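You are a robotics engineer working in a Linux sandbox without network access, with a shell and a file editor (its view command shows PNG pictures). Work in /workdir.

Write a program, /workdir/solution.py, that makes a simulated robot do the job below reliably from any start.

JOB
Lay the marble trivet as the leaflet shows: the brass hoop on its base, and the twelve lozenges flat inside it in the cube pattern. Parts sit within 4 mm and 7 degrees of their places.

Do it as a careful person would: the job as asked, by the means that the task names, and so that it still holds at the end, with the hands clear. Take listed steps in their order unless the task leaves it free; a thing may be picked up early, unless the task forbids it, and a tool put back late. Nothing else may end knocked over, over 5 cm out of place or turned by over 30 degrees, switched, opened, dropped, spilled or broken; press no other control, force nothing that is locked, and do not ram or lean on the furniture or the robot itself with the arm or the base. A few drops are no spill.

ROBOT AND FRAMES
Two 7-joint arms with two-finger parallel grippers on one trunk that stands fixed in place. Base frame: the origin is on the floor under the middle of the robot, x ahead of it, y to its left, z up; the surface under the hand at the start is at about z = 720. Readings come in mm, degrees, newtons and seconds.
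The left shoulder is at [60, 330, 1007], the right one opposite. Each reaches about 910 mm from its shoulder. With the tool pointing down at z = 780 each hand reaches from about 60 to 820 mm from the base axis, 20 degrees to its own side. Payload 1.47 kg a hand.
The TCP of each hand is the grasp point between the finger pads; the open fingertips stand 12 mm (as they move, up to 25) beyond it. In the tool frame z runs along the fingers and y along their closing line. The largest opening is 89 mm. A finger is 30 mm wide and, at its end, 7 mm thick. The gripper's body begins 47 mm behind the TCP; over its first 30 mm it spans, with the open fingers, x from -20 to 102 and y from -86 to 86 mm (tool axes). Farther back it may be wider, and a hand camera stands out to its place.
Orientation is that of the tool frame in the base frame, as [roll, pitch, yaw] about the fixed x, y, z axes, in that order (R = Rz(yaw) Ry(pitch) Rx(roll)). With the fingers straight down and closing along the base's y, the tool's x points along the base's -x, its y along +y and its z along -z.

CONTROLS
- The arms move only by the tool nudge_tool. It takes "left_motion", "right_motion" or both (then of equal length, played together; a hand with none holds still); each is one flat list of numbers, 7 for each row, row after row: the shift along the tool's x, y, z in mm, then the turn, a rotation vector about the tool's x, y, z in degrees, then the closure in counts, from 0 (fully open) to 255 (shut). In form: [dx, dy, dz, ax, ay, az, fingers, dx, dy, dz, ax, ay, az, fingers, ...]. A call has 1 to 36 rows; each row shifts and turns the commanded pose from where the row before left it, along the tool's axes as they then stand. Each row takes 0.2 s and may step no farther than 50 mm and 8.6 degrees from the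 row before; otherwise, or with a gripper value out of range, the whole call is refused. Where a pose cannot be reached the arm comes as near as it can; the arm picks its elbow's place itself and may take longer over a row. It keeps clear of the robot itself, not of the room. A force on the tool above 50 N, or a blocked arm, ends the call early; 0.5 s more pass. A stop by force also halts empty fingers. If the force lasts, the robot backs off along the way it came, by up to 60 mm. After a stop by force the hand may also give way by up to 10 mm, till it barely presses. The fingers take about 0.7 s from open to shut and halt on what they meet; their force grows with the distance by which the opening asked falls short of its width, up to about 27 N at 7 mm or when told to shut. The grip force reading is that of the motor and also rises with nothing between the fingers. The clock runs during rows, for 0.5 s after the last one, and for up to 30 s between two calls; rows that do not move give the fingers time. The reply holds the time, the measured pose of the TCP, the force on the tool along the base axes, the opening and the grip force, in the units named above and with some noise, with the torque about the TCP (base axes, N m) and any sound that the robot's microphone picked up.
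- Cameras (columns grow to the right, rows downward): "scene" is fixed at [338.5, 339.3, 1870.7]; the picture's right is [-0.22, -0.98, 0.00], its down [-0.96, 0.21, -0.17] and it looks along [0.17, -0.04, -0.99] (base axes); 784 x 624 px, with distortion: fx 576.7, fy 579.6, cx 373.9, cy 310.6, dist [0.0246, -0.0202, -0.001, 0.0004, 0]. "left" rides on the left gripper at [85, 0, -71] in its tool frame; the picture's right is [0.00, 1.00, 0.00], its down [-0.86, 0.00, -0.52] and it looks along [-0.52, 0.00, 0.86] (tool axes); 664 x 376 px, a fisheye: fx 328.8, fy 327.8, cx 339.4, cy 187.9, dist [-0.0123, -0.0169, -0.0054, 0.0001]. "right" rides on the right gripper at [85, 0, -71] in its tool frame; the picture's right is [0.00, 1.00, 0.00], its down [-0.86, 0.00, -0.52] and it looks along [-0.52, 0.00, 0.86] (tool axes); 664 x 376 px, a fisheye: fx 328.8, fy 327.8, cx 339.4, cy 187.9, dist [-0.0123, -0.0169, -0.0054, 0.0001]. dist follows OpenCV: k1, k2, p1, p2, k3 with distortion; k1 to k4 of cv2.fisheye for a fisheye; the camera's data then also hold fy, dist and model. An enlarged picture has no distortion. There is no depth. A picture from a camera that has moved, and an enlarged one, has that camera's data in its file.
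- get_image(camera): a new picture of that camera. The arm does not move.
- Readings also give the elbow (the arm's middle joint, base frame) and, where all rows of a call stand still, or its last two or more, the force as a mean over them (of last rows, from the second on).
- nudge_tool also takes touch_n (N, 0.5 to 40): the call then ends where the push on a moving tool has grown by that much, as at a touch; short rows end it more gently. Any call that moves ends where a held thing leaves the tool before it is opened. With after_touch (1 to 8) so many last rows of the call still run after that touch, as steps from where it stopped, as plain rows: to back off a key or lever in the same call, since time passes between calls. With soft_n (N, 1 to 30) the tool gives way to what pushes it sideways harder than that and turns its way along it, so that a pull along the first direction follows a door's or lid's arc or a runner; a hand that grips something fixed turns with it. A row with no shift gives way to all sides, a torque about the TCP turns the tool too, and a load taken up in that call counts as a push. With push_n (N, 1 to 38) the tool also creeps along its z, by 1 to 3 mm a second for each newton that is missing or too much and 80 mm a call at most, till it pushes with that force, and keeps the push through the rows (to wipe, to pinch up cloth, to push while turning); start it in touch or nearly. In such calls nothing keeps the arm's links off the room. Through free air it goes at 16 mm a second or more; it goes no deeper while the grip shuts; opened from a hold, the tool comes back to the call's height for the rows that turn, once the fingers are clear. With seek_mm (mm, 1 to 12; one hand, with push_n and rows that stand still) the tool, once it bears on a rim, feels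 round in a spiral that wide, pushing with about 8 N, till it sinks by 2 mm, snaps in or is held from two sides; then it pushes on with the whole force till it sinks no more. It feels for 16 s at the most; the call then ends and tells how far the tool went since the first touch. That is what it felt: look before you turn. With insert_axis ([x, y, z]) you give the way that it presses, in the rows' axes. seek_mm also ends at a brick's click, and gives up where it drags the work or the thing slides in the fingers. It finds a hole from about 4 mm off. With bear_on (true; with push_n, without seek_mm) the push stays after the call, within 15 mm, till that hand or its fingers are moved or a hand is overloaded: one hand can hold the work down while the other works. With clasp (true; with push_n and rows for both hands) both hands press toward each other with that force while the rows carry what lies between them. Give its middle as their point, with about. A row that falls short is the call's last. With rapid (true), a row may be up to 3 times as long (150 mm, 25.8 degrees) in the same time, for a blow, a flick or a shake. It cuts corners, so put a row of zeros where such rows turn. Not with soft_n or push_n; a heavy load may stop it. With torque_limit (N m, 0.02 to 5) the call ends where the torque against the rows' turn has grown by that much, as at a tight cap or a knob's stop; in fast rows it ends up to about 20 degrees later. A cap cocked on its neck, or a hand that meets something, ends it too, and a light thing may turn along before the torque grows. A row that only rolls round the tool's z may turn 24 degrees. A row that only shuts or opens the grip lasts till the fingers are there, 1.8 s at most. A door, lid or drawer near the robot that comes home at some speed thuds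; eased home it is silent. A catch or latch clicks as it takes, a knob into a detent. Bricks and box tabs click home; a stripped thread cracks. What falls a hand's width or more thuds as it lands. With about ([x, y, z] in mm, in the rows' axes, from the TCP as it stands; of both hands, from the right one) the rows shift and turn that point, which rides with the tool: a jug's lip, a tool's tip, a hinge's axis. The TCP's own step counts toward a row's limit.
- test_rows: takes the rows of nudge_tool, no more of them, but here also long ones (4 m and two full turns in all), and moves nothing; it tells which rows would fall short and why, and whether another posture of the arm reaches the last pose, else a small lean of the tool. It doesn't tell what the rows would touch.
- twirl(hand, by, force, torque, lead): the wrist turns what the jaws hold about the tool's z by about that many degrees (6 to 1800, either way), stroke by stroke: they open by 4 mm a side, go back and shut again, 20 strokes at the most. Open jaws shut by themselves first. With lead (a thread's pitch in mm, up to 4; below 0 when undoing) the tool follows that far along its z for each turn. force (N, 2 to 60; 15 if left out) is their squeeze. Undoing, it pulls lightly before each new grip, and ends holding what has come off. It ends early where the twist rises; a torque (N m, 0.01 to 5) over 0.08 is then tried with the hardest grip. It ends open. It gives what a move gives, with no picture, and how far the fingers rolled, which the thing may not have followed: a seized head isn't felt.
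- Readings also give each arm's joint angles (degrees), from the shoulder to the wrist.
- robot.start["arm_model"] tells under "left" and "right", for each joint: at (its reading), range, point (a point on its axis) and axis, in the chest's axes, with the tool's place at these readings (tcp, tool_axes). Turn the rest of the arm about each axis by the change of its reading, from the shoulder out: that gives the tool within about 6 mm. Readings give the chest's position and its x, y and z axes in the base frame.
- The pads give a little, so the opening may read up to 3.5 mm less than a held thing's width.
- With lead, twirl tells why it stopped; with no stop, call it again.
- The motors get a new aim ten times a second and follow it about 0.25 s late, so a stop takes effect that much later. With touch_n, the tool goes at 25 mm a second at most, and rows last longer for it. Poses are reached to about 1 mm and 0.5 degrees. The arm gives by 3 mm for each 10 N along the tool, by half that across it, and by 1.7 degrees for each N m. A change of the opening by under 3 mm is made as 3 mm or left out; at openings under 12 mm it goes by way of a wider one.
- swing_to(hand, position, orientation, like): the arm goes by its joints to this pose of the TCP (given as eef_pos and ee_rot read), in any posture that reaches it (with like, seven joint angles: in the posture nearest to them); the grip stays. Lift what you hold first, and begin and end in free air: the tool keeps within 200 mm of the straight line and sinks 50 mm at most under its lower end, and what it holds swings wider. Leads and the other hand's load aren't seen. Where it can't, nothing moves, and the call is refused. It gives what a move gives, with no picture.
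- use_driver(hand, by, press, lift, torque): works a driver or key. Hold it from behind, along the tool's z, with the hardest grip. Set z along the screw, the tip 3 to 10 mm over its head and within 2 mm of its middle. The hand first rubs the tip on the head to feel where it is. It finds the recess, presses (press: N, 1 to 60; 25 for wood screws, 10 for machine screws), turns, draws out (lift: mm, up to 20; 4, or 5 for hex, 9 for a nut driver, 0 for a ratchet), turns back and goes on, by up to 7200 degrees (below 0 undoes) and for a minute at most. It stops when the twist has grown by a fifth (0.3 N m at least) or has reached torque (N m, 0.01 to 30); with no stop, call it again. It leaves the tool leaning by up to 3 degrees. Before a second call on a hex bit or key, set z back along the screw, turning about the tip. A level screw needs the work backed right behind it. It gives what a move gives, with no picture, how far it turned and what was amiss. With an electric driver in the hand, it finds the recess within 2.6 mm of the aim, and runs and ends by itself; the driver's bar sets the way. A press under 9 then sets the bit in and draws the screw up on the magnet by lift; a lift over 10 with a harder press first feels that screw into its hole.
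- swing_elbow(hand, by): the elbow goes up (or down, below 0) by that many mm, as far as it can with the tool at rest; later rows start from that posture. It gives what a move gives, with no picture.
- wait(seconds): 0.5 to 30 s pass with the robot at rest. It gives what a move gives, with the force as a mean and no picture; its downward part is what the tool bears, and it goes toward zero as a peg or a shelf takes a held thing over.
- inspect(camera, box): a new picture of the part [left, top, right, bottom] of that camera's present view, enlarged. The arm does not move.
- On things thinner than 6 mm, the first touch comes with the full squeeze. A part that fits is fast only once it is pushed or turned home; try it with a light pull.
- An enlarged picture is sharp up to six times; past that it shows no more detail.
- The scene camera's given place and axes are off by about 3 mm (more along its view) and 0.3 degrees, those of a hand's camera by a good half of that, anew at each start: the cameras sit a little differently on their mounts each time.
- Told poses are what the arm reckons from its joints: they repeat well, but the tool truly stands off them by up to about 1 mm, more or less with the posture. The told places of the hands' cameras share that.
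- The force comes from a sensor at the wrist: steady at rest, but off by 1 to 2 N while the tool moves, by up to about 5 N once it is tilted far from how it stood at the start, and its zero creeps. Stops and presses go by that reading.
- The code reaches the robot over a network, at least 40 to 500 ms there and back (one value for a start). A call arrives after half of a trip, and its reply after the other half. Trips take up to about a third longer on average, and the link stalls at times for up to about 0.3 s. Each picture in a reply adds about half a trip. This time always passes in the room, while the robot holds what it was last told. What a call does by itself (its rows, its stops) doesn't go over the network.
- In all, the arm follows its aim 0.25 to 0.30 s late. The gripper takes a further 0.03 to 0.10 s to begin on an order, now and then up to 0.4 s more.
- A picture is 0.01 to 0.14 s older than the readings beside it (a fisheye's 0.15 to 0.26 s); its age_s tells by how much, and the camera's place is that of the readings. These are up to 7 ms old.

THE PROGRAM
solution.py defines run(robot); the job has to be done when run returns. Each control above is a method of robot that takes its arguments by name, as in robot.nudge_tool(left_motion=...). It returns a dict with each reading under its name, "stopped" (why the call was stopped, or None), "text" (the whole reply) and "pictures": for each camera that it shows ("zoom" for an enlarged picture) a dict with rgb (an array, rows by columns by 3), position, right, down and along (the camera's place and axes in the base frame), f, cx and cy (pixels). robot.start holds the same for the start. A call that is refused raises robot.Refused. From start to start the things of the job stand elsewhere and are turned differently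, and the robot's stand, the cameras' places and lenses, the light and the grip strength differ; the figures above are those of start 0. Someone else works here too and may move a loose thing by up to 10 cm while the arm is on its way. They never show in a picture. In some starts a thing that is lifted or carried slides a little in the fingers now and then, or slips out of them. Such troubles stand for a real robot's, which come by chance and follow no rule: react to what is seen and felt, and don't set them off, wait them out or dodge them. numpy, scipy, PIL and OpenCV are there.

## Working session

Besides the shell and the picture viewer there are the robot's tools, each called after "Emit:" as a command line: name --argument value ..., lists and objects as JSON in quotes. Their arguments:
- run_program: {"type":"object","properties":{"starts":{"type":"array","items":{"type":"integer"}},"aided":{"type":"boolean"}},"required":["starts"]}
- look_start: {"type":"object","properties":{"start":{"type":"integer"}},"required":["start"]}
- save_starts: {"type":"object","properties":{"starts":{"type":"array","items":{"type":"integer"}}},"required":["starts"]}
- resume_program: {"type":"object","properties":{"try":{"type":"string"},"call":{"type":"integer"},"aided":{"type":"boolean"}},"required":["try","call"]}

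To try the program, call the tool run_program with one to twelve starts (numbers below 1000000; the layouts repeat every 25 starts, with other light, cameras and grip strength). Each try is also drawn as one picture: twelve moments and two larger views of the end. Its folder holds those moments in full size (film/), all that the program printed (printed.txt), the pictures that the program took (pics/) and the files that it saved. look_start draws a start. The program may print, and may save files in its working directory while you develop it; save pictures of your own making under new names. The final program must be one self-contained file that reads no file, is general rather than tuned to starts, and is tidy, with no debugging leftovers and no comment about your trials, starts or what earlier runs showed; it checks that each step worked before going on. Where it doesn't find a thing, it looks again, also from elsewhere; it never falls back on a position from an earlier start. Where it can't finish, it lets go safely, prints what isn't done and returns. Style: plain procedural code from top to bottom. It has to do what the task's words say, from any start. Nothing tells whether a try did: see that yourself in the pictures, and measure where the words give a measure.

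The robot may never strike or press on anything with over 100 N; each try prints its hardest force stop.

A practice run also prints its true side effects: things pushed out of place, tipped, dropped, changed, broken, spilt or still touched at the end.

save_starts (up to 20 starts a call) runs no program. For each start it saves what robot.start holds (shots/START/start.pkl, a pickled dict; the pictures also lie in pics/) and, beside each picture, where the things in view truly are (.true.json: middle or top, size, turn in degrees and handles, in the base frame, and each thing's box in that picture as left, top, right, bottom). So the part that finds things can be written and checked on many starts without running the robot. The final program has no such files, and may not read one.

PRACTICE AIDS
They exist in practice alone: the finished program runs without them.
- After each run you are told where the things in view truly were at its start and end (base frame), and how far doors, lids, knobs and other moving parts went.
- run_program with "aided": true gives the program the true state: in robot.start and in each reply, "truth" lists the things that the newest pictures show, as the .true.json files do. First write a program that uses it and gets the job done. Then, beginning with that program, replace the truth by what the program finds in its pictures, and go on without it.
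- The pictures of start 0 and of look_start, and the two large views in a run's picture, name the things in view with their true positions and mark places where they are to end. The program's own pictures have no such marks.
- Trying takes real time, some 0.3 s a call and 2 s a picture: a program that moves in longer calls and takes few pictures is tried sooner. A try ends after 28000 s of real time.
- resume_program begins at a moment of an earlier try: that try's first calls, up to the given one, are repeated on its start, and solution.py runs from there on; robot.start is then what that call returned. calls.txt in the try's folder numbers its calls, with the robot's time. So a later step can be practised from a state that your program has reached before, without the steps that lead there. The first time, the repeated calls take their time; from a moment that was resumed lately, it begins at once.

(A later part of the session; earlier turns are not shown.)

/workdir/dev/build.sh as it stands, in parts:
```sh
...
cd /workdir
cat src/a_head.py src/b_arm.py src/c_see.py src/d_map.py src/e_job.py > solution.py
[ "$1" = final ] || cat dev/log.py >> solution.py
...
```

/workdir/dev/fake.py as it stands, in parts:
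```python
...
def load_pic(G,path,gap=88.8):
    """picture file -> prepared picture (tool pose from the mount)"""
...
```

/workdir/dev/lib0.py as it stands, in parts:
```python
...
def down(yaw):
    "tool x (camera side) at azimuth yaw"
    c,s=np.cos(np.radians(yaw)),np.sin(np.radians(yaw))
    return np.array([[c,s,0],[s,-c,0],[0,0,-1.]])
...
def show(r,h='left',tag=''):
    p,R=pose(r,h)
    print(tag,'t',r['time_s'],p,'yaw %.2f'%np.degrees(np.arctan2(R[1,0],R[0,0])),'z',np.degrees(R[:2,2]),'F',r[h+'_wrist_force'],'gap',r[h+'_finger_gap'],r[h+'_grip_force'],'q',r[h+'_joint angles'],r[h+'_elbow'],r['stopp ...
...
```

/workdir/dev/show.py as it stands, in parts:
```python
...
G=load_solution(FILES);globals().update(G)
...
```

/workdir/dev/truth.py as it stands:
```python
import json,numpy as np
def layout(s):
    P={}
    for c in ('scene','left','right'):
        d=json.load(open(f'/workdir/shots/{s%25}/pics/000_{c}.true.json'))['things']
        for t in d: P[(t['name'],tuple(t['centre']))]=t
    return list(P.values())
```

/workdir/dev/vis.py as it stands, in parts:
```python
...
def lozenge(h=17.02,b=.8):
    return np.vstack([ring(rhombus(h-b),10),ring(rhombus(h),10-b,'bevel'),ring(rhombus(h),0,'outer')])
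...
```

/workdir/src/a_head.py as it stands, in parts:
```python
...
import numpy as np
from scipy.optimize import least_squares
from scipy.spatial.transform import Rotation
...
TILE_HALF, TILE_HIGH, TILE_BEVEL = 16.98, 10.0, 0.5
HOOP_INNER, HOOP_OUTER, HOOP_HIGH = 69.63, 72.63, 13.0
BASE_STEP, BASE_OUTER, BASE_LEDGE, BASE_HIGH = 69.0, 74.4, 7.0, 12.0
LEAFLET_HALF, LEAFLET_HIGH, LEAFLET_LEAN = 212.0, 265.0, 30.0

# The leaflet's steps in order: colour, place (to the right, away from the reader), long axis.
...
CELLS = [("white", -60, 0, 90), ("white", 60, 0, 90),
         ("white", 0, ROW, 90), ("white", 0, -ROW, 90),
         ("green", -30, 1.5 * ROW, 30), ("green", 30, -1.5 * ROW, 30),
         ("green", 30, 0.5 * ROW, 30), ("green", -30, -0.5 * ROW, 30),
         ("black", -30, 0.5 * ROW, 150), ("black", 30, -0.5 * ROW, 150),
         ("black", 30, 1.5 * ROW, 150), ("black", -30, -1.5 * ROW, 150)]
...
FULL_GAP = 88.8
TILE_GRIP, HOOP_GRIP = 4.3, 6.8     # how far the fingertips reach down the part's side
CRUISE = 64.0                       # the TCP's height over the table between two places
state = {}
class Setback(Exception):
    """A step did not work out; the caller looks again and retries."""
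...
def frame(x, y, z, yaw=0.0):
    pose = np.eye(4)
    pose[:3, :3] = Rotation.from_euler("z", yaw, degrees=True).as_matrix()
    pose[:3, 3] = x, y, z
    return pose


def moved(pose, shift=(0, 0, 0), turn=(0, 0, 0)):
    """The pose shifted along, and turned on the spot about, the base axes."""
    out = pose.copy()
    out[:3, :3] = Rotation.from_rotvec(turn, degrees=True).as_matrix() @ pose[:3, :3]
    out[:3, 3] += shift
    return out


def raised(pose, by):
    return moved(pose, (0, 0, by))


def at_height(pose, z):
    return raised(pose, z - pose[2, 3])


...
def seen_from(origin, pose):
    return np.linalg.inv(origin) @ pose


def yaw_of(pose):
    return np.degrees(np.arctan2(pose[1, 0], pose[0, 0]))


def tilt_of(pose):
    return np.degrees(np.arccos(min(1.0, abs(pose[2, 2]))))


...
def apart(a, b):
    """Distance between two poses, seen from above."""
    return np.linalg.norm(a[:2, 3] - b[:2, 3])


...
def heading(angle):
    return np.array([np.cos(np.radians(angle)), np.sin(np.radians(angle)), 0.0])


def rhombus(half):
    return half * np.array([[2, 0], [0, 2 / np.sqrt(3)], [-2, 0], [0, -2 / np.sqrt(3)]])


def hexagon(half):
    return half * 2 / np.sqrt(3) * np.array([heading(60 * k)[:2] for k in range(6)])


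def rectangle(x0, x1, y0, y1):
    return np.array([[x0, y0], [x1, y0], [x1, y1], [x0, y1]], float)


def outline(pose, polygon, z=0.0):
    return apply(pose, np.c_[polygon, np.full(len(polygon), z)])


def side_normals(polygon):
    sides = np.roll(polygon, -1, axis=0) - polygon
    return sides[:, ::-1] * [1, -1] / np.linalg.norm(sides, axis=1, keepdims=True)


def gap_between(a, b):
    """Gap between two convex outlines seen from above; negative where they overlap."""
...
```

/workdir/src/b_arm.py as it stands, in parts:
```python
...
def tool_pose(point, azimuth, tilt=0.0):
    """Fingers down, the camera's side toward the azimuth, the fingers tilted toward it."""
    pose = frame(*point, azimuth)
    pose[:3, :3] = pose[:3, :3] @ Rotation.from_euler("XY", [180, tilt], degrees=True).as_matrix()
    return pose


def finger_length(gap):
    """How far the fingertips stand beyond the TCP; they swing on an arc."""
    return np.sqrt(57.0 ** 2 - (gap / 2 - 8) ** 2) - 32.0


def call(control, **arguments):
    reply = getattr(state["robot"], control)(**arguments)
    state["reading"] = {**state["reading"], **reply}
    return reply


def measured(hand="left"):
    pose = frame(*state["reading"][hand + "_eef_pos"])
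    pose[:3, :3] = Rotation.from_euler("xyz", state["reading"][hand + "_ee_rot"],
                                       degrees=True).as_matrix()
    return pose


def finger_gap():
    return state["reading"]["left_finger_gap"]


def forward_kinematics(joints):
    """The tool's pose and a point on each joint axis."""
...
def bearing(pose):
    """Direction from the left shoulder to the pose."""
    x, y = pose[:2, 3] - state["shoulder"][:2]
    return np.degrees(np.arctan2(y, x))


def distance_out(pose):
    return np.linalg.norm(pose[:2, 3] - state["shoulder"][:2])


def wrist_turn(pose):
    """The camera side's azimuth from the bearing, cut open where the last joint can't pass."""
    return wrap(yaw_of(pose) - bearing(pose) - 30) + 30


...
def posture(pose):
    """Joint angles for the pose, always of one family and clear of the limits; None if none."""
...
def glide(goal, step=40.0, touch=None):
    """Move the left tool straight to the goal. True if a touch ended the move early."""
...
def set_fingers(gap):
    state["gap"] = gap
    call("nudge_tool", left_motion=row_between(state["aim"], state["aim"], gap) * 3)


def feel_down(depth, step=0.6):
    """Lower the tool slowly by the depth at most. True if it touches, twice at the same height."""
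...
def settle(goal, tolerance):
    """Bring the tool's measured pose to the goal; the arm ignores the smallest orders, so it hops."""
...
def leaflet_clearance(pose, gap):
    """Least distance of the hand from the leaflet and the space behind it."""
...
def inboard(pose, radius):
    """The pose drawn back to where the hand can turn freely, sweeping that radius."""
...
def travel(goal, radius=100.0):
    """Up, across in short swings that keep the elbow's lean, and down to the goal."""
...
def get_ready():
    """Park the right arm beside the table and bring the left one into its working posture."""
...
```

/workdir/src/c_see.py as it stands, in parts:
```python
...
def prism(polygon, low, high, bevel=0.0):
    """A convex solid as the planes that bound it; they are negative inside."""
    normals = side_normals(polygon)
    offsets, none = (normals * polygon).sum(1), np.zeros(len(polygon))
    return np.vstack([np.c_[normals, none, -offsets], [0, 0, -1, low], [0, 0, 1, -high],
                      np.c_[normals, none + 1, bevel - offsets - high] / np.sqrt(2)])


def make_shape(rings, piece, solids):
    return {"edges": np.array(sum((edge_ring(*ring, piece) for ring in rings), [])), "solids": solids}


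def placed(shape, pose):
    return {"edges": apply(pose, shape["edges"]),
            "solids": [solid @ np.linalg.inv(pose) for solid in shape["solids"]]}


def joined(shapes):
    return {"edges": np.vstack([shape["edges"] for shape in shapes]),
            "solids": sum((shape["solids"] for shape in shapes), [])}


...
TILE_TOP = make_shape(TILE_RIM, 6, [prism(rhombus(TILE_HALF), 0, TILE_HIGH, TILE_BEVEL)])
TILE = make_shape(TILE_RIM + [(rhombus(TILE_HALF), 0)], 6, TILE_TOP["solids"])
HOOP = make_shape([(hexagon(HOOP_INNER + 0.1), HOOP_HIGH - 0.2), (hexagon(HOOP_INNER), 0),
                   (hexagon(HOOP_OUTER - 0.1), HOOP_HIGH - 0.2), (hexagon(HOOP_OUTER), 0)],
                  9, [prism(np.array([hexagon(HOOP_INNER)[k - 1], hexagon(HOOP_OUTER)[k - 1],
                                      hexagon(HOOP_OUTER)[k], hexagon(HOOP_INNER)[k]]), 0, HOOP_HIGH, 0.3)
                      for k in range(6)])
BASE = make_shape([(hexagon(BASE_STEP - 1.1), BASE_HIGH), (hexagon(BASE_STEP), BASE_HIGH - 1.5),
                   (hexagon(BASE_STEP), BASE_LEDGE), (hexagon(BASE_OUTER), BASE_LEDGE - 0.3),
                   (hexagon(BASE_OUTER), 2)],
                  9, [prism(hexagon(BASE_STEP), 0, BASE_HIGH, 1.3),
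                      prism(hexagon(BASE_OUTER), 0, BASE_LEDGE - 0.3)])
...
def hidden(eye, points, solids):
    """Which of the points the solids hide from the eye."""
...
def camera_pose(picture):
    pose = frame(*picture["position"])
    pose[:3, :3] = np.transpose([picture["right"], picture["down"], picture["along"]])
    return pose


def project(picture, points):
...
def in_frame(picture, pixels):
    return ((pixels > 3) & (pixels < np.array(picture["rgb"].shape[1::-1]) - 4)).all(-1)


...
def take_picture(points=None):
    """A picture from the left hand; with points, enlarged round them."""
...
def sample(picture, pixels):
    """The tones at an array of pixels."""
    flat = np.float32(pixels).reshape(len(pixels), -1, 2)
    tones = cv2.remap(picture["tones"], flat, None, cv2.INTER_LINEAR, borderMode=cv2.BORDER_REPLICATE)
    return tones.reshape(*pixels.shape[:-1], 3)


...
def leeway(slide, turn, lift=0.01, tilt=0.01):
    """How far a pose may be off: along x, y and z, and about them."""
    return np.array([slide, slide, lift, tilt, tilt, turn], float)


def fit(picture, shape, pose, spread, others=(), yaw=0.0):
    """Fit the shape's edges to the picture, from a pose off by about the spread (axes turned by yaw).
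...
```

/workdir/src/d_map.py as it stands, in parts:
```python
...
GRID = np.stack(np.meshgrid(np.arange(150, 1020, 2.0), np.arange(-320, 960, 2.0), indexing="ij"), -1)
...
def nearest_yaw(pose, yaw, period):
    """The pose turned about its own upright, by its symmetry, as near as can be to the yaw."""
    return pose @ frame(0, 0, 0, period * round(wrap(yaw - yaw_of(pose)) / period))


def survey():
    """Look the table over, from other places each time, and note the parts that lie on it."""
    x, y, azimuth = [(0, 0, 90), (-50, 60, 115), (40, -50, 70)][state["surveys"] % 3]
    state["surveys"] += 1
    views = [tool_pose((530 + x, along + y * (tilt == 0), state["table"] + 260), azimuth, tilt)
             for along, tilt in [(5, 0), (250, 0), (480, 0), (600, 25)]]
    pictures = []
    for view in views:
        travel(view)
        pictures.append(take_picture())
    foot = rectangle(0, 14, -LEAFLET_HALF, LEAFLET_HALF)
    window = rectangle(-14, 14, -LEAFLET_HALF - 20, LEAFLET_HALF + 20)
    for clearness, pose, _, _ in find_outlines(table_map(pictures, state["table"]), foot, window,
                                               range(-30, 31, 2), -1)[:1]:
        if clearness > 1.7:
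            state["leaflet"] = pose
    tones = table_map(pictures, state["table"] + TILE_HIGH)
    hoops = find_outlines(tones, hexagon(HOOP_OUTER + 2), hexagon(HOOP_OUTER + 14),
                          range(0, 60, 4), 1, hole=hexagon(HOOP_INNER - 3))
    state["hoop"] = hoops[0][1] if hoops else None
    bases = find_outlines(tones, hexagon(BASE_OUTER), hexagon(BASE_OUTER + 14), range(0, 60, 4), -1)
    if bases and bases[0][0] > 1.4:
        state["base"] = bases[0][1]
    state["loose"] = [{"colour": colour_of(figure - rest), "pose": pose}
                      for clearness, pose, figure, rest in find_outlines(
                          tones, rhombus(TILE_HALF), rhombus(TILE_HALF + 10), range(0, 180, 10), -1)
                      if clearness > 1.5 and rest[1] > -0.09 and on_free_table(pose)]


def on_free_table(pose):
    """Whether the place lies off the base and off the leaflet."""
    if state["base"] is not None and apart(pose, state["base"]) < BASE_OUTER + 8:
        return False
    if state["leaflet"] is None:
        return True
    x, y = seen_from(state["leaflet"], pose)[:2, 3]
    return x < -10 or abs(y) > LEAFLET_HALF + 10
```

```bash
cd /workdir; cp -r src src_v1; python3 - <<'EOF'
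p='src/b_arm.py';s=open(p).read()
s=s.replace('''    reply = getattr(state["robot"], control)(**arguments)
''','''    try:
        reply = getattr(state["robot"], control)(**arguments)
    except state["robot"].Refused as refusal:
        raise Setback(f"{control} was refused: {refusal}")
''')
open(p,'w').write(s)
p='src/c_see.py';s=open(p).read()
s=s.replace('''HOOP = make_shape([''','''WALLS = [np.array([hexagon(HOOP_INNER)[k - 1], hexagon(HOOP_OUTER)[k - 1],
                   hexagon(HOOP_OUTER)[k], hexagon(HOOP_INNER)[k]]) for k in range(6)]
HOOP = make_shape([''')
s=s.replace('''                  9, [prism(np.array([hexagon(HOOP_INNER)[k - 1], hexagon(HOOP_OUTER)[k - 1],
                                      hexagon(HOOP_OUTER)[k], hexagon(HOOP_INNER)[k]]), 0, HOOP_HIGH, 0.3)
                      for k in range(6)])''','''                  9, [prism(wall, 0, HOOP_HIGH, 0.3) for wall in WALLS])''')
s+='''def unknown_outline(picture, middle, known):
    """The lozenge's top, near the middle, that best fits the edges which the known shape doesn't explain.

    Returns its pose and the share of its outline that was met.
    """
    eye, steps = picture["pose"][:3, 3], np.arange(-140.0, 141.0)
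    points = middle + np.dstack([*np.meshgrid(steps, steps, indexing="ij"), np.zeros((281, 281))])
    pixels = project(picture, points)
    usable = np.uint8(in_frame(picture, pixels)
                      & ~hidden(eye, points.reshape(-1, 3), picture["fingers"]).reshape(281, 281))
    usable = cv2.erode(usable, np.ones((7, 7)))
    ends = known["edges"][~hidden(eye, known["edges"].mean(1), known["solids"])]
    ends = eye + (ends - eye) * ((middle[2] - eye[2]) / (ends[..., 2:] - eye[2]))
    cv2.polylines(usable, np.int32((ends - points[0, 0])[..., 1::-1] * 16), False, 0, 3, shift=4)
    along_x, along_y = np.gradient(sample(picture, pixels), axis=(0, 1))
    doubled = ((along_x + 1j * along_y) ** 2).sum(2)     # an edge's direction, whichever side is lighter
    doubled = gaussian_filter(usable * doubled / (abs(doubled) + 0.04 ** 2), 1.2)
    best, best_pose = 0.0, frame(*middle)
    for angle in range(0, 180, 4):
        corners = outline(frame(0, 0, 0, angle), rhombus(TILE_HALF))[:, :2]
        share = 0
        for a, b, (x, y) in zip(corners, np.roll(corners, -1, axis=0), side_normals(corners)):
            across = (doubled * (x - 1j * y) ** 2).real
            side = np.mean([across[35 + row:246 + row, 35 + column:246 + column]
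                            for row, column in np.rint(np.linspace(a, b, 15)[1:-1]).astype(int)], axis=0)
            share = share + np.sqrt(np.maximum(side, 0)) / 4
        row, column = np.unravel_index(share.argmax(), share.shape)
        if share.max() > best:
            best, best_pose = share.max(), frame(*points[35 + row, 35 + column], angle)
    return raised(best_pose, -TILE_HIGH), best ** 2


'''
open(p,'w').write(s)
p='src/a_head.py';s=open(p).read()
s=s.replace("from scipy.optimize","from scipy.ndimage import gaussian_filter, grey_closing\nfrom scipy.optimize")
s=s.replace('''LEAFLET_HALF, LEAFLET_HIGH, LEAFLET_LEAN = 212.0, 265.0, 30.0
''','''LEAFLET_HALF, LEAFLET_LEAN = 212.0, 30.0
TILE_WIDE = 2 * TILE_HALF
FLOOR = BASE_HIGH - BASE_LEDGE      # the base's top over the seated hoop's foot
''')
open(p,'w').write(s)
p='src/d_map.py';s=open(p).read()
s=s.replace('''    if bases and bases[0][0] > 1.4:
        state["base"] = bases[0][1]
''','''    for clearness, pose, _, _ in bases[:1]:
        if clearness > 1.4 and (state["base"] is None or apart(pose, state["base"]) > 6):
            state["base"] = pose
''')
s=s.replace('''                      if clearness > 1.5 and rest[1] > -0.09 and on_free_table(pose)]
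''','''                      if clearness > 1.5 and rest[1] > -0.09 and on_free_table(pose)]
    red = gaussian_filter(tones[..., 1], 5)
    bluer = grey_closing(red, 55) - red
    blots = [frame(*point, state["table"])
             for point in GRID[(bluer == cv2.dilate(bluer, np.ones((41, 41)))) & (bluer > 0.11)]]
    state["blots"] = [blot for blot in blots if on_free_table(blot) and 250 < distance_out(blot) < 880
                      and all(apart(blot, part["pose"]) > 30 for part in state["loose"])]
''')
open(p,'w').write(s)
EOF
cat > src/e_job.py <<'EOF'
# ---------------------------------------------------------------- measuring and handling

def look_at(pose, radius):
    """An enlarged picture of what lies within the radius of a part."""
    return take_picture(outline(pose, hexagon(radius * 0.93), TILE_HIGH))


def look_from_above(pose, radius, azimuth=90, height=100):
    if state["gap"] < 70:
        set_fingers(70)
    travel(inboard(tool_pose(pose[:3, 3] - 15 * heading(azimuth) + [0, 0, height], azimuth), 100))
    return look_at(pose, radius)


def calibrate():
    """Find the camera's offset on the hand: see the base from opposite sides, then touch its top."""
    seen = []
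    for azimuth in (90, -90):
        picture = look_from_above(state["base"], 105, azimuth)
        pose, share = fit(picture, BASE, state["base"], leeway(5, 2.5, lift=4))
        if share < 0.3:
            raise Setback("the base is not where it was seen")
        seen.append(pose)
    if apart(*seen) > 16:
        raise Setback("the base has been moved")
    middle = (seen[0][:3, 3] + seen[1][:3, 3]) / 2
    set_fingers(TILE_WIDE)
    travel(tool_pose(middle + [0, 0, BASE_HIGH + finger_length(TILE_WIDE) + 9], -90))
    if not feel_down(18, 1.0):
        raise Setback("the base's top was not felt")
    middle[2] = state["table"] = measured()[2, 3] - finger_length(finger_gap()) - BASE_HIGH
    state["camera error"] = measured()[:3, :3].T @ (middle - seen[1][:3, 3])
    state["base"], state["calibrated"] = frame(*middle, yaw_of(seen[1])), True


def awkwardness(pose, gap):
    """How ill a tool pose suits the wrist and the leaflet; infinite if it can't be had."""
    clearance, turn = leaflet_clearance(pose, gap), wrist_turn(pose)
    if (clearance < 0 or abs(turn - 30) > 135 or posture(moved(pose, 4 * heading(bearing(pose)))) is None
            or posture(at_height(pose, max(pose[2, 3], state["table"] + CRUISE))) is None):
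        return np.inf
    return abs(turn - 30) + 10 * max(0, 25 - clearance)


def easiest(poses, gap):
    costs = [awkwardness(pose, gap) for pose in poses]
    return poses[int(np.argmin(costs))] if min(costs, default=np.inf) < np.inf else None


def headroom(tool, gap, opening):
    """How far the tool may sink with its fingers anywhere between the gap and the opening."""
    tops = [outline(state["base"], hexagon(BASE_OUTER), BASE_HIGH)]
    tops += [outline(part["pose"], rhombus(TILE_HALF + 2), TILE_HIGH) for part in state["loose"]]
    if state["trivet"] is not None:
        tops += [outline(state["trivet"], wall, HOOP_HIGH) for wall in WALLS]
        tops += [outline(state["trivet"] @ pose, rhombus(TILE_HALF), TILE_HIGH)
                 for pose in state["laid"].values()]
    tips = [outline(tool, rectangle(-16, 16, *sorted([side * gap / 2, side * (opening / 2 + 10)])),
                    finger_length(gap)) for side in (1, -1)]
    under = [top[0, 2] for top in tops if any(gap_between(top, tip) < 0.5 for tip in tips)]
    return np.min(np.array(tips)[..., 2]) - max(under, default=state["table"]) - 0.8


def holding():
    return finger_gap() > state["gap"] + 1.5


def take(held, grasp, opening, widths):
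    """Go down from over the grasp with the fingers so far open, shut them on the part, and lift it."""
    state["gap"] = opening
    glide(raised(grasp, 9), 15)
    if glide(grasp, 2, touch=4):
        raise Setback("the fingers met something on the way down")
    settle(grasp, 0.7)
    set_fingers(max(0, widths[0] - 5.5))
    if not (holding() and widths[0] < finger_gap() < widths[1]):
        raise Setback("the fingers did not close on the part as they should")
    slip = seen_from(measured(), grasp)[:3, 3] * [1, 0, 1]
    state["held"] = dict(held, grip=moved(held["grip"], slip))
    rise()
    if not holding():
        raise Setback("the part left the fingers")


def rise():
    glide(at_height(state["aim"], max(state["aim"][2, 3], state["table"] + CRUISE)), 10)


def let_go():
    set_fingers(min(finger_gap() + 12, FULL_GAP))
    state["held"] = None
    rise()


def measure_held(picture, spread):
    """The held part's pose in the picture and the share of its edges met; spread in the tool's axes."""
    held, tool = state["held"], measured()
    return fit(picture, held["shape"], tool @ held["grip"], np.array(spread, float), yaw=yaw_of(tool))


def tool_for(pose):
    """The tool pose that puts the held part at this pose."""
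    return pose @ np.linalg.inv(state["held"]["grip"])


def free_spot(near, radius):
    """The nearest place within easy reach where a part of that radius has room round it."""
    taken = [(pose, 34) for pose in state["blots"] + [part["pose"] for part in state["loose"]]]
    spots = [frame(x, y, state["table"]) for x in range(380, 720, 15) for y in range(0, 640, 15)]

    def cost(spot):
        room = min([apart(spot, pose) - size for pose, size in taken + [(state["base"], 86)]]
                   + [-seen_from(state["leaflet"], spot)[0, 3] - 40, 710 - distance_out(spot)])
        return apart(spot, near) + 30 * max(0, radius + 25 - room)

    return min(spots, key=cost)


def set_down():
    """Put the held part down on a free place nearby. Returns where it lies."""
    part, radius = state["aim"] @ state["held"]["grip"], 84 if state["held"]["shape"] is HOOP else 34
    place = frame(*free_spot(part, radius)[:3, 3], yaw_of(part) - wrist_turn(state["aim"]))
    travel(tool_for(raised(place, 15)), radius + 70)
    feel_down(24, 1.2)
    let_go()
    return place


def empty_hand():
    """Put down what the hand holds, and lift it clear."""
    call("wait", seconds=0.8)
    if state["held"] and holding():
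        set_down()
    let_go()


# ---------------------------------------------------------------- the hoop

def hoop_grasps(hoop):
    """The grasps on the middle of a wall that leave the fingers room."""
    wall, z = (HOOP_INNER + HOOP_OUTER) / 2, HOOP_HIGH - HOOP_GRIP + finger_length(0)
    grasps = [hoop @ frame(0, 0, 0, turn) @ tool_pose((0, side * wall, z), 0)
              for turn in range(0, 360, 60) for side in (1, -1)]
    return [grasp for grasp in grasps if headroom(grasp, 0, 24) > 0]


def take_hoop():
    if state["hoop"] is None:
        raise Setback("the hoop is not in sight")
    hoop, share = fit(look_from_above(state["hoop"], 115), HOOP, state["hoop"], leeway(6, 3, 6, 4))
    if share < 0.4:
        raise Setback("the hoop is not where it was seen")
    grasp = easiest(hoop_grasps(hoop), 30)
    if grasp is None:
        raise Setback("the hoop can't be reached")
    grip = seen_from(grasp, hoop)
    travel(raised(grasp, 40))
    hoop, share = fit(look_at(hoop, 105), HOOP, hoop, leeway(2, 1, 0.5, 0.5))
    if share < 0.4:
        raise Setback("the hoop is not where it was seen")
    take({"shape": HOOP, "grip": grip}, hoop @ np.linalg.inv(grip), 24, (1, 7))


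def hoop_is_seated():
    """Whether the hoop sits on the base's ledge all round. If so, it becomes the trivet's frame."""
    seat = raised(state["base"], BASE_LEDGE)
    hoop, share = fit(look_from_above(seat, 105), HOOP, seat, leeway(2, 1.5, 2.5, 2),
                      placed(BASE, state["base"])["solids"])
    if share < 0.45 or np.abs(outline(hoop, hexagon(HOOP_OUTER))[:, 2] - seat[2, 3]).max() > 2.4:
        return False
    reading_side = yaw_of(state["leaflet"]) - 90
    state["trivet"] = nearest_yaw(frame(*hoop[:2, 3], seat[2, 3], yaw_of(hoop)), reading_side, 60)
    return True


def lay_hoop():
    if state["hoop"] is not None and apart(state["hoop"], state["base"]) < 8 and hoop_is_seated():
        return
    take_hoop()
    glide(raised(state["aim"], 10))
    base = state["base"]
    over = easiest([tool_for(base @ frame(0, 0, BASE_HIGH + 25, turn)) for turn in range(0, 360, 60)], 3)
    if over is None:
        raise Setback("the base can't be reached")
    travel(over, 170)
    for height, slide in ((10, 4), (5, 1.5), (2.5, 1)):
        picture = look_at(base, 110)
        hoop, share = max(measure_held(picture, [2, 1, 2, 2, 2, 1]),
                          measure_held(picture, [4, 2, 5, 5, 5, 1]), key=lambda found: found[1])
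        if share < 0.4:
            raise Setback("the hoop does not sit in the fingers as it should")
        state["held"]["grip"] = seen_from(measured(), hoop)
        base, share = fit(picture, BASE, base, leeway(slide, slide / 2), placed(HOOP, hoop)["solids"])
        if share < 0.3:
            raise Setback("the base is not where it was seen")
        seat = nearest_yaw(raised(base, BASE_LEDGE), yaw_of(hoop), 60)
        settle(tool_for(raised(seat, FLOOR + height)), 0.22 * height)
    feel_down(FLOOR + 3)
    let_go()
    state["base"] = base
    if not hoop_is_seated():
        raise Setback("the hoop is not seated")


# ---------------------------------------------------------------- single lozenges

def touch_top(tile, doubt):
    """Set the shut fingertips on a lozenge. Returns how much higher it is; -inf if none is there."""
    tool, top = None, tile[:3, 3] + [0, 0, TILE_HIGH]
    for tilt in (0, 15, 30, 40, 50, 60):
        azimuths = [bearing(tile) + turn for turn in range(-30, 31, 15)] if tilt else \
                   [yaw_of(tile), yaw_of(tile) + 180]
        tool = easiest([tool_pose(top, azimuth, tilt) @ frame(15 * (tilt > 0), 0, -finger_length(0))
                        for azimuth in azimuths], 0)
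        if tool is not None:
            break
    if tool is None:
        raise Setback("a lozenge is out of reach")
    set_fingers(0)
    travel(raised(tool, doubt))
    return measured()[2, 3] - tool[2, 3] if feel_down(doubt + 6, 1.2) else -np.inf


def drag(tile, goal):
    """Slide a lozenge that lies flat toward the goal, under the fingertips."""
    if abs(touch_top(tile, 6)) > 2.5:
        raise Setback("a lozenge does not lie where it was seen")
    glide(raised(state["aim"], -2), 1)
    glide(nearest_yaw(goal, yaw_of(tile), 180) @ seen_from(tile, state["aim"]), 3)
    rise()


def side_grasps(tile):
    """The upright grasps on a pair of the lozenge's sides."""
    z = TILE_HIGH - TILE_GRIP + finger_length(TILE_WIDE)
    return [tile @ tool_pose((0, 0, z), turn) for turn in (30, -30, 150, -150)]


def best_grasp(tile):
    """A grasp that leaves the fingers room: upright or, far out, tilted. None if there is none."""
    for tilt in (0, *range(10, 51, 5)):
        grasps = side_grasps(tile)
        if tilt:
            grasps = [tool_pose(tile[:3, 3] + [0, 0, 2] - 7 * heading(yaw_of(grasp)), yaw_of(grasp), tilt)
                      @ frame(15, 0, -finger_length(TILE_WIDE))
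                      for grasp in grasps if abs(wrist_turn(grasp)) < 65]
        grasp = easiest([grasp for grasp in grasps if headroom(grasp, TILE_WIDE, TILE_WIDE + 14) > -0.5],
                        TILE_WIDE + 14)
        if grasp is not None and (tilt or distance_out(grasp) < 695):
            return grasp
    return None


def take_tile(tile, grasp):
    """Pick up a lozenge that lies flat, after a close look."""
    grip = seen_from(grasp, tile)
    set_fingers(70)
    travel(raised(grasp, 34))
    tile, share = fit(look_at(tile, 50), TILE, tile, leeway(4, 5, lift=0.05))
    if share < 0.42:
        raise Setback("a lozenge is not where it was seen")
    take({"shape": TILE, "grip": grip}, tile @ np.linalg.inv(grip), TILE_WIDE + 14,
         (TILE_WIDE - 2.5, TILE_WIDE + 3))


def pull_clear(tile):
    """Slide a lozenge that can't be grasped a little way toward a free place. Returns where it lies."""
    way = (free_spot(tile, 34) - tile)[:3, 3]
    goal = moved(tile, way * min(1, 45 / (np.linalg.norm(way) + 1)))
    drag(tile, goal)
    return goal


# ---------------------------------------------------------------- the trivet

def cell(k):
    return frame(CELLS[k][1], CELLS[k][2], FLOOR, CELLS[k][3])


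def open_cells():
    """The empty cells of the leaflet's present step."""
    empty = [k for k in range(len(CELLS)) if k not in state["laid"]]
    return [k for k in empty if CELLS[k][0] == CELLS[empty[0]][0]]


def offset(pose, k):
    """How far the worst corner of a lozenge at this pose is from its place in the cell."""
    corners = [outline(at, rhombus(TILE_HALF)) for at in (pose, nearest_yaw(cell(k), yaw_of(pose), 180))]
    return np.linalg.norm((corners[0] - corners[1])[:, :2], axis=1).max()


def trivet_shape(leave_out=None, tile=TILE_TOP):
    """The hoop with the lozenges laid so far, in the hoop's frame."""
    floor = {"edges": np.zeros((0, 2, 3)), "solids": [prism(hexagon(BASE_STEP), -BASE_LEDGE, FLOOR)]}
    return joined([HOOP, floor] + [placed(tile, pose) for k, pose in state["laid"].items()
                                   if k != leave_out])


def measure_trivet(picture, slide, others=()):
    pose, share = fit(picture, trivet_shape(), state["trivet"], leeway(slide, slide / 2), others)
    if share < 0.3:
        raise Setback("the trivet is not as it was left")
    state["trivet"] = frame(*pose[:2, 3], state["table"] + BASE_LEDGE, yaw_of(pose))


def measure_laid(picture, cells, slide):
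    """Note where the lozenges of these cells lie; those that aren't found count as not laid."""
    for k in cells:
        others = placed(trivet_shape(k), state["trivet"])["solids"]
        tile, share = fit(picture, TILE_TOP, state["trivet"] @ state["laid"][k],
                          leeway(slide, 1.3 * slide), others)
        tile = seen_from(state["trivet"], tile)
        state["laid"][k] = frame(*tile[:2, 3], FLOOR, yaw_of(tile))
        if share < 0.3:
            del state["laid"][k]
            raise Setback("a laid lozenge is not in its place")


def inspect_trivet(slide=1.5):
    """Look the whole trivet over and note how its parts lie. Returns the picture."""
    picture = look_from_above(state["trivet"], 100)
    measure_trivet(picture, 3)
    measure_laid(picture, list(state["laid"]), slide)
    return picture


def shift_laid(k, goal):
    """Slide a laid lozenge toward the goal (in the hoop's frame), and see where it went."""
    drag(state["trivet"] @ state["laid"][k], state["trivet"] @ goal)
    way, state["laid"][k] = apart(goal, state["laid"][k]), goal
    inspect_trivet(1.5 + 0.1 * way)


def straighten():
    """Slide the laid lozenges that are out of line back to their cells."""
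    for attempt in range(4):
        k = max(state["laid"], key=lambda k: offset(state["laid"][k], k), default=None)
        if k is None or offset(state["laid"][k], k) < 2.2:
            return
        shift_laid(k, cell(k))


def widen(k):
    """Slide the neighbours that crowd an empty cell away from it."""
    space = outline(cell(k), rhombus(TILE_HALF))
    for other in [other for other in state["laid"] if apart(cell(other), cell(k)) < 36]:
        if gap_between(space, outline(state["laid"][other], rhombus(TILE_HALF))) < 0.6:
            away = (cell(other) - cell(k))[:3, 3]
            shift_laid(other, moved(cell(other), away / np.linalg.norm(away)))


def best_place(k):
    """The cell's pose, shifted and turned so that the joints to its neighbours come out even."""
    solids, rows, slack = trivet_shape()["solids"], [], []
    corners = outline(cell(k), rhombus(TILE_HALF), 5)
    for a, b, normal in zip(corners, np.roll(corners, -1, axis=0), side_normals(corners[:, :2])):
        for point in (0.75 * a + 0.25 * b, 0.25 * a + 0.75 * b):
            joint = min((solid[:, :3] @ point + solid[:, 3]).max() for solid in solids)
            rows.append([*normal, np.cross(point - cell(k)[:3, 3], [*normal, 0])[2]])
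            slack.append(joint - 0.7 if joint < 3 else 0)
    x, y, turn = np.linalg.lstsq(rows, slack, rcond=None)[0]
    return moved(cell(k), (x, y, 0), (0, 0, np.degrees(turn)))


def measure_held_tile(picture):
    """Note how the lozenge sits in the fingers, where it may have slid. Returns its pose."""
    tile, share = max(measure_held(picture, [0.4, 0.3, 0.25, 0.1, 0.25, 0.25]),
                      np.add(np.array(measure_held(picture, [3, 0.3, 2, 0.1, 4, 0.25]), object), (0, -0.05)),
                      key=lambda found: found[1])
    grip = state["held"]["grip"] = seen_from(measured(), tile)
    if share < 0.42 or tilt_of(grip) > 4:
        raise Setback("a lozenge has slid in the fingers")
    return tile


def insert_tile(k):
    """Carry the held lozenge over its cell and lower it in, as far as the fingers can follow."""
    target = best_place(k)
    over = easiest([at_height(tool_for(state["trivet"] @ target @ frame(0, 0, 0, turn)),
                              state["table"] + CRUISE) for turn in (0, 180)], TILE_WIDE)
    if over is None:
        raise Setback("a cell can't be reached")
    travel(over)
    for x, y in ((0, 0), (0.6, 0), (-0.6, 0), (0, 0.6), (0, -0.6)):
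        for radius, slide, height in ((85, 1.5, 4), (55, 0.5, 1.5)):
            picture = look_at(state["trivet"] @ target, radius)
            tile = measure_held_tile(picture)
            measure_trivet(picture, slide, placed(TILE, tile)["solids"])
            place = nearest_yaw(state["trivet"] @ target, yaw_of(tile), 180)
            settle(tool_for(raised(place, TILE_HIGH + height)) @ frame(x, y, 0), 0.3 * height)
        feel_down(min(headroom(measured(), TILE_WIDE, TILE_WIDE + 12),
                      (measured() - tool_for(place))[2, 3]))
        if (measured() - tool_for(place))[2, 3] < TILE_HIGH - 2:
            return
        glide(raised(state["aim"], 10))
    state["crowded"] = k
    raise Setback("a lozenge does not go into its cell")


def press_home(k):
    """Feel whether a lozenge lies flat in the cell; one that stands a little proud is pressed down."""
    for attempt in range(2):
        height = touch_top(state["trivet"] @ cell(k), 7)
        if 1.5 < height < 6:
            glide(raised(state["aim"], -height), 0.8, touch=10)
        rise()
        if height < 1.5:
            return height > -2
    return False


def lay_tile():
    """Lay the leaflet's next lozenge, or bring one within easy reach for it."""
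    k = open_cells()[0]
    parts = [part for part in state["loose"] if part["colour"] == CELLS[k][0]]
    if not parts:
        raise Setback(f"no {CELLS[k][0]} lozenge is in sight")
    part = min(parts, key=lambda part: apart(part["pose"], state["trivet"]))
    state["loose"] = [other for other in state["loose"] if other is not part]
    tile = at_height(part["pose"], state["table"])
    grasp = best_grasp(tile)
    if grasp is None:
        state["loose"].append(dict(part, pose=pull_clear(tile)))
        return
    take_tile(tile, grasp)
    if tilt_of(grasp) > 1:
        state["loose"].append(dict(part, pose=set_down()))
        return
    insert_tile(k)
    let_go()
    if not press_home(k):
        raise Setback("a lozenge does not lie flat in its cell")
    set_fingers(70)
    picture = look_at(state["trivet"] @ cell(k), 75)
    state["laid"][k] = cell(k)
    measure_trivet(picture, 0.5)
    measure_laid(picture, [k], 1)
    measure_laid(picture, [other for other in state["laid"] if 0 < apart(cell(other), cell(k)) < 36], 0.6)
    straighten()


def colours_are_right(picture):
    """Whether the green cells look greener than the rest, and the white ones lighter than the black."""
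    tones = {"white": [], "green": [], "black": []}
    for k, (colour, *_) in enumerate(CELLS):
        points = outline(state["trivet"] @ cell(k), np.vstack([rhombus(4), rhombus(10)]), TILE_HIGH)
        tones[colour].append(np.median(sample(picture, project(picture, points))[:, 0], axis=0))
    white, green, black = map(np.array, tones.values())
    return green[:, 2].min() > np.r_[white, black][:, 2].max() and white[:, 0].min() > black[:, 0].max()


# ---------------------------------------------------------------- lozenges gone astray

def find_stray(place):
    """Look round a place for a lozenge that isn't accounted for. Returns its rough pose, or None."""
    picture = look_from_above(place, 140, (90, 0, 140)[state["surveys"] % 3], 160)
    known = joined([placed(trivet_shape(tile=TILE), state["trivet"]),
                    placed(BASE, raised(state["trivet"], -BASE_LEDGE))])
    stray, share = unknown_outline(picture, place[:3, 3] + [0, 0, 16], known)
    return stray if share > 0.15 else None


def lift_off(stray, lowest):
    """Take a lozenge that rests on something, with the fingertips no lower than given, and set it down."""
    grasps = [moved(grasp, shift * heading(yaw_of(grasp))) for grasp in side_grasps(stray)[state["surveys"] % 2::2]
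              for shift in (0,)]
    grasp = easiest(grasps, 56)
    if grasp is None:
        raise Setback("a fallen lozenge can't be reached")
    grip = seen_from(grasp, frame(*stray[:2, 3], lowest - 6, yaw_of(stray)))
    sink = min(headroom(grasp, TILE_WIDE - 4, 54), grasp[2, 3] - finger_length(TILE_WIDE) - lowest)
    set_fingers(54)
    travel(raised(grasp, 12))
    if feel_down(12 + sink, 1.5):
        glide(raised(state["aim"], 2))
    set_fingers(22)
    if not holding():
        raise Setback("a fallen lozenge was not caught")
    state["held"] = {"shape": TILE, "grip": seen_from(measured(), frame(*stray[:2, 3], lowest - 6, yaw_of(stray)))}
    glide(raised(state["aim"], 25), 8)
    set_down()


def fetch_stray(stray):
    """Feel how a stray lozenge lies, and get it to the free table or to a cell. False if none is there."""
    inside = apart(stray, state["trivet"]) < HOOP_INNER
    flat = at_height(stray, state["table"] + BASE_HIGH * inside)
    height = touch_top(flat, 24 - 6 * inside)
    rise()
    if height < -3:
        return False
    if height > 1.5:
        lift_off(raised(flat, height), flat[2, 3] + TILE_HIGH + 0.8)
        return True
    others = placed(trivet_shape(), state["trivet"])["solids"]
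    tile, share = fit(look_from_above(flat, 55), TILE_TOP, flat, leeway(3, 4), others)
    if share < 0.35:
        return False
    pose, grasp = seen_from(state["trivet"], tile), best_grasp(tile)
    k = min(open_cells(), key=lambda k: offset(pose, k))
    if inside and (grasp is None or offset(pose, k) < 2.2):
        state["laid"][k] = pose
        straighten()
    elif grasp is None:
        pull_clear(tile)
    else:
        take_tile(tile, grasp)
        set_down()
    return True


def recover_stray():
    """Find and fetch one lozenge that lies neither free on the table nor in its cell. False if none is found."""
    for place in sorted(state["blots"], key=lambda blot: apart(blot, state["trivet"]))[:3] + [state["trivet"]]:
        stray = find_stray(at_height(place, state["table"] + BASE_HIGH * (place is state["trivet"])))
        if stray is not None and fetch_stray(stray):
            return True
    return any(fetch_stray(state["trivet"] @ cell(k)) for k in open_cells())


# ---------------------------------------------------------------- the job

def take_stock():
    """With an empty hand, find out where everything lies, and set right what a setback left."""
    empty_hand()
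    set_fingers(FULL_GAP)
    survey()
    if state["base"] is None or state["leaflet"] is None:
        raise Setback("the base or the leaflet is not in sight")
    if not state["calibrated"]:
        calibrate()
    if state["trivet"] is None:
        return
    if state["hoop"] is not None and 8 < apart(state["hoop"], state["trivet"]) < 130:
        state["trivet"] = nearest_yaw(raised(state["hoop"], BASE_LEDGE), yaw_of(state["trivet"]), 60)
    measure_trivet(look_from_above(state["trivet"], 100), 3)
    for attempt in range(4):
        if len(state["loose"]) + len(state["laid"]) >= len(CELLS) or not recover_stray():
            break
        set_fingers(FULL_GAP)
        survey()
    inspect_trivet()
    straighten()
    if state["crowded"] is not None:
        k, state["crowded"] = state["crowded"], None
        widen(k)


def do_the_job():
    """Go on from wherever the job stands to its end, and check the whole."""
    take_stock()
    if state["trivet"] is None:
        lay_hoop()
    for step in range(4 * len(CELLS)):
        if len(state["laid"]) == len(CELLS):
            return colours_are_right(inspect_trivet())
        lay_tile()
    raise Setback("the lozenges can't be brought within reach")


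def run(robot):
    state.update(robot=robot, reading=robot.start, gap=FULL_GAP, table=720.0, surveys=0, held=None,
                 leaflet=None, base=None, hoop=None, trivet=None, loose=[], blots=[], laid={},
                 calibrated=False, crowded=None)
    state["shoulder"] = forward_kinematics(robot.start["left_joint angles"])[1][0]
    state["aim"] = measured()
    state["camera mount"] = seen_from(measured(), camera_pose(robot.start["pictures"]["left"]))
    state["camera error"] = np.zeros(3)
    get_ready()
    done, most_laid, in_vain = None, 0, 0
    while done is None and in_vain < 8:
        try:
            done = do_the_job()
        except Setback as setback:
            print("Setback:", setback)
            in_vain = 0 if len(state["laid"]) > most_laid else in_vain + 1
            most_laid = max(most_laid, len(state["laid"]))
    for attempt in range(3):
        try:
            empty_hand()
            travel(at_height(inboard(state["aim"], 100), state["table"] + 220))
            break
        except Setback as setback:
            print("Setback:", setback)
    if done:
        print("The trivet is laid.")
    elif done is not None:
        print("Not done: all cells are filled, but their colours don't look like the leaflet's.")
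    else:
        print("Not done:", "the hoop is not on the base," * (state["trivet"] is None),
              len(CELLS) - len(state["laid"]), "lozenges are not laid.")
EOF
cat > dev/t10.py <<'EOF'
exec(open('dev/show.py').read())
from truth import layout
src=open('src/d_map.py').read()
for run in sys.argv[1:]:
    run,_,k=run.partition(':');k=int(k or 0)
    C=sorted(glob.glob(f'runs/{run}/pics/*_left.png'),key=lambda c:int(c.split('/')[-1].split('_')[0]))[1+4*k:5+4*k]
    P=iter([load_pic(G,c) for c in C])
    G['travel']=lambda *a:None;G['take_picture']=lambda:next(P)
    state.update(surveys=0,base=None,leaflet=None)
    survey()
    print(run,len(state['loose']),[b[:2,3].astype(int).tolist() for b in state['blots']])
EOF
python3 dev/t10.py 011_start{0,1,4,9,12,14,17,24} 017_start3 017_start4 015_start17:1 015_start17:2
```

```text
011_start0 12 [[150, -252], [150, 804], [244, -184], [310, -244], [374, 574]]
011_start1 12 [[150, -254], [150, 620], [150, 708], [150, 800], [150, 880], [166, -18], [244, -184], [270, -320], [318, -244], [412, -320], [420, -202], [538, 594], [622, 590]]
011_start4 12 [[150, -252], [150, 82], [150, 804], [168, -10], [252, -184], [308, -250], [506, 610]]
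011_start9 12 [[150, -254], [150, 802], [168, -14], [246, -186], [308, -248], [490, 610], [512, 684]]
011_start12 12 [[150, -250], [150, 806], [170, -28], [240, -184], [310, -248], [488, 512]]
011_start14 12 [[150, -256], [150, 696], [150, 858], [278, -320], [304, -144], [314, -234], [538, 594], [542, 656], [614, 632]]
011_start17 12 [[150, -252], [150, 630], [150, 802], [150, 880], [166, -16], [244, -182], [314, -244], [488, 552]]
011_start24 12 [[150, -254], [150, 858], [274, -320], [298, -142], [314, -236], [538, 618]]
017_start3 12 [[150, -260], [150, 806], [174, 4], [256, -182], [292, -250], [438, 598], [450, 508], [486, 586]]
017_start4 12 [[150, -258], [150, 90], [150, 802], [156, -24], [174, -90], [260, -184], [288, -256], [510, 608]]
015_start17 10 [[150, 80], [150, 632], [166, -38], [330, -188], [434, -186], [610, 382], [642, 316]]
015_start17 8 [[150, -250], [150, -56], [150, 52], [150, 746], [150, 810], [158, 656], [176, 958], [606, 380], [650, 324], [676, -234]]
```

```bash
cd /workdir; python3 - <<'EOF'
p='src/d_map.py';s=open(p).read()
a=s.index("    red = gaussian_filter(tones");b=s.index("def on_free_table")
s=s[:a]+'''    state["blots"] = find_blots(tones[..., 1].copy())


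def find_blots(red):
    """Small places on the free table that are not wood, nor one of the loose lozenges."""
    for part in state["loose"]:
        corners = (outline(part["pose"], rhombus(TILE_HALF + 5))[:, :2] - GRID[0, 0])[:, ::-1] / 2
        cv2.fillConvexPoly(red, np.int32(corners), 0)
    red = gaussian_filter(red, 5)
    around = grey_closing(red, 55)
    peaks = (red == cv2.erode(red, np.ones((41, 41)))) & (red < around - 0.07) & (around > -0.04)
    blots = [frame(*point, state["table"]) for point in GRID[peaks]]
    return [blot for blot in blots if on_free_table(blot) and 250 < distance_out(blot) < 880]


'''+s[b:]
open(p,'w').write(s)
p='dev/t10.py';s=open(p).read()
s=s.replace("base=None","base=frame(*[t for t in layout(int(run.split('start')[1])) if 'base' in t['name']][0]['centre'])")
open(p,'w').write(s)
EOF
python3 dev/t10.py 011_start{0,1,4,14,24} 017_start3 017_start4:1 015_start17:1 015_start17:2
```

```text
011_start0 12 [[150, 880]]
011_start1 12 [[150, 622], [150, 708], [150, 794], [150, 880], [458, 596], [716, 536]]
011_start4 12 [[150, 790], [150, 882], [244, -186], [506, 610]]
011_start14 12 [[538, 594], [542, 656], [598, 606]]
011_start24 12 [[150, 842], [538, 618]]
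017_start3 12 [[150, 872], [438, 598], [486, 586]]
017_start4 2 [[150, 626], [150, 708]]
015_start17 10 [[150, 636], [610, 168]]
015_start17 8 [[612, 168]]
```

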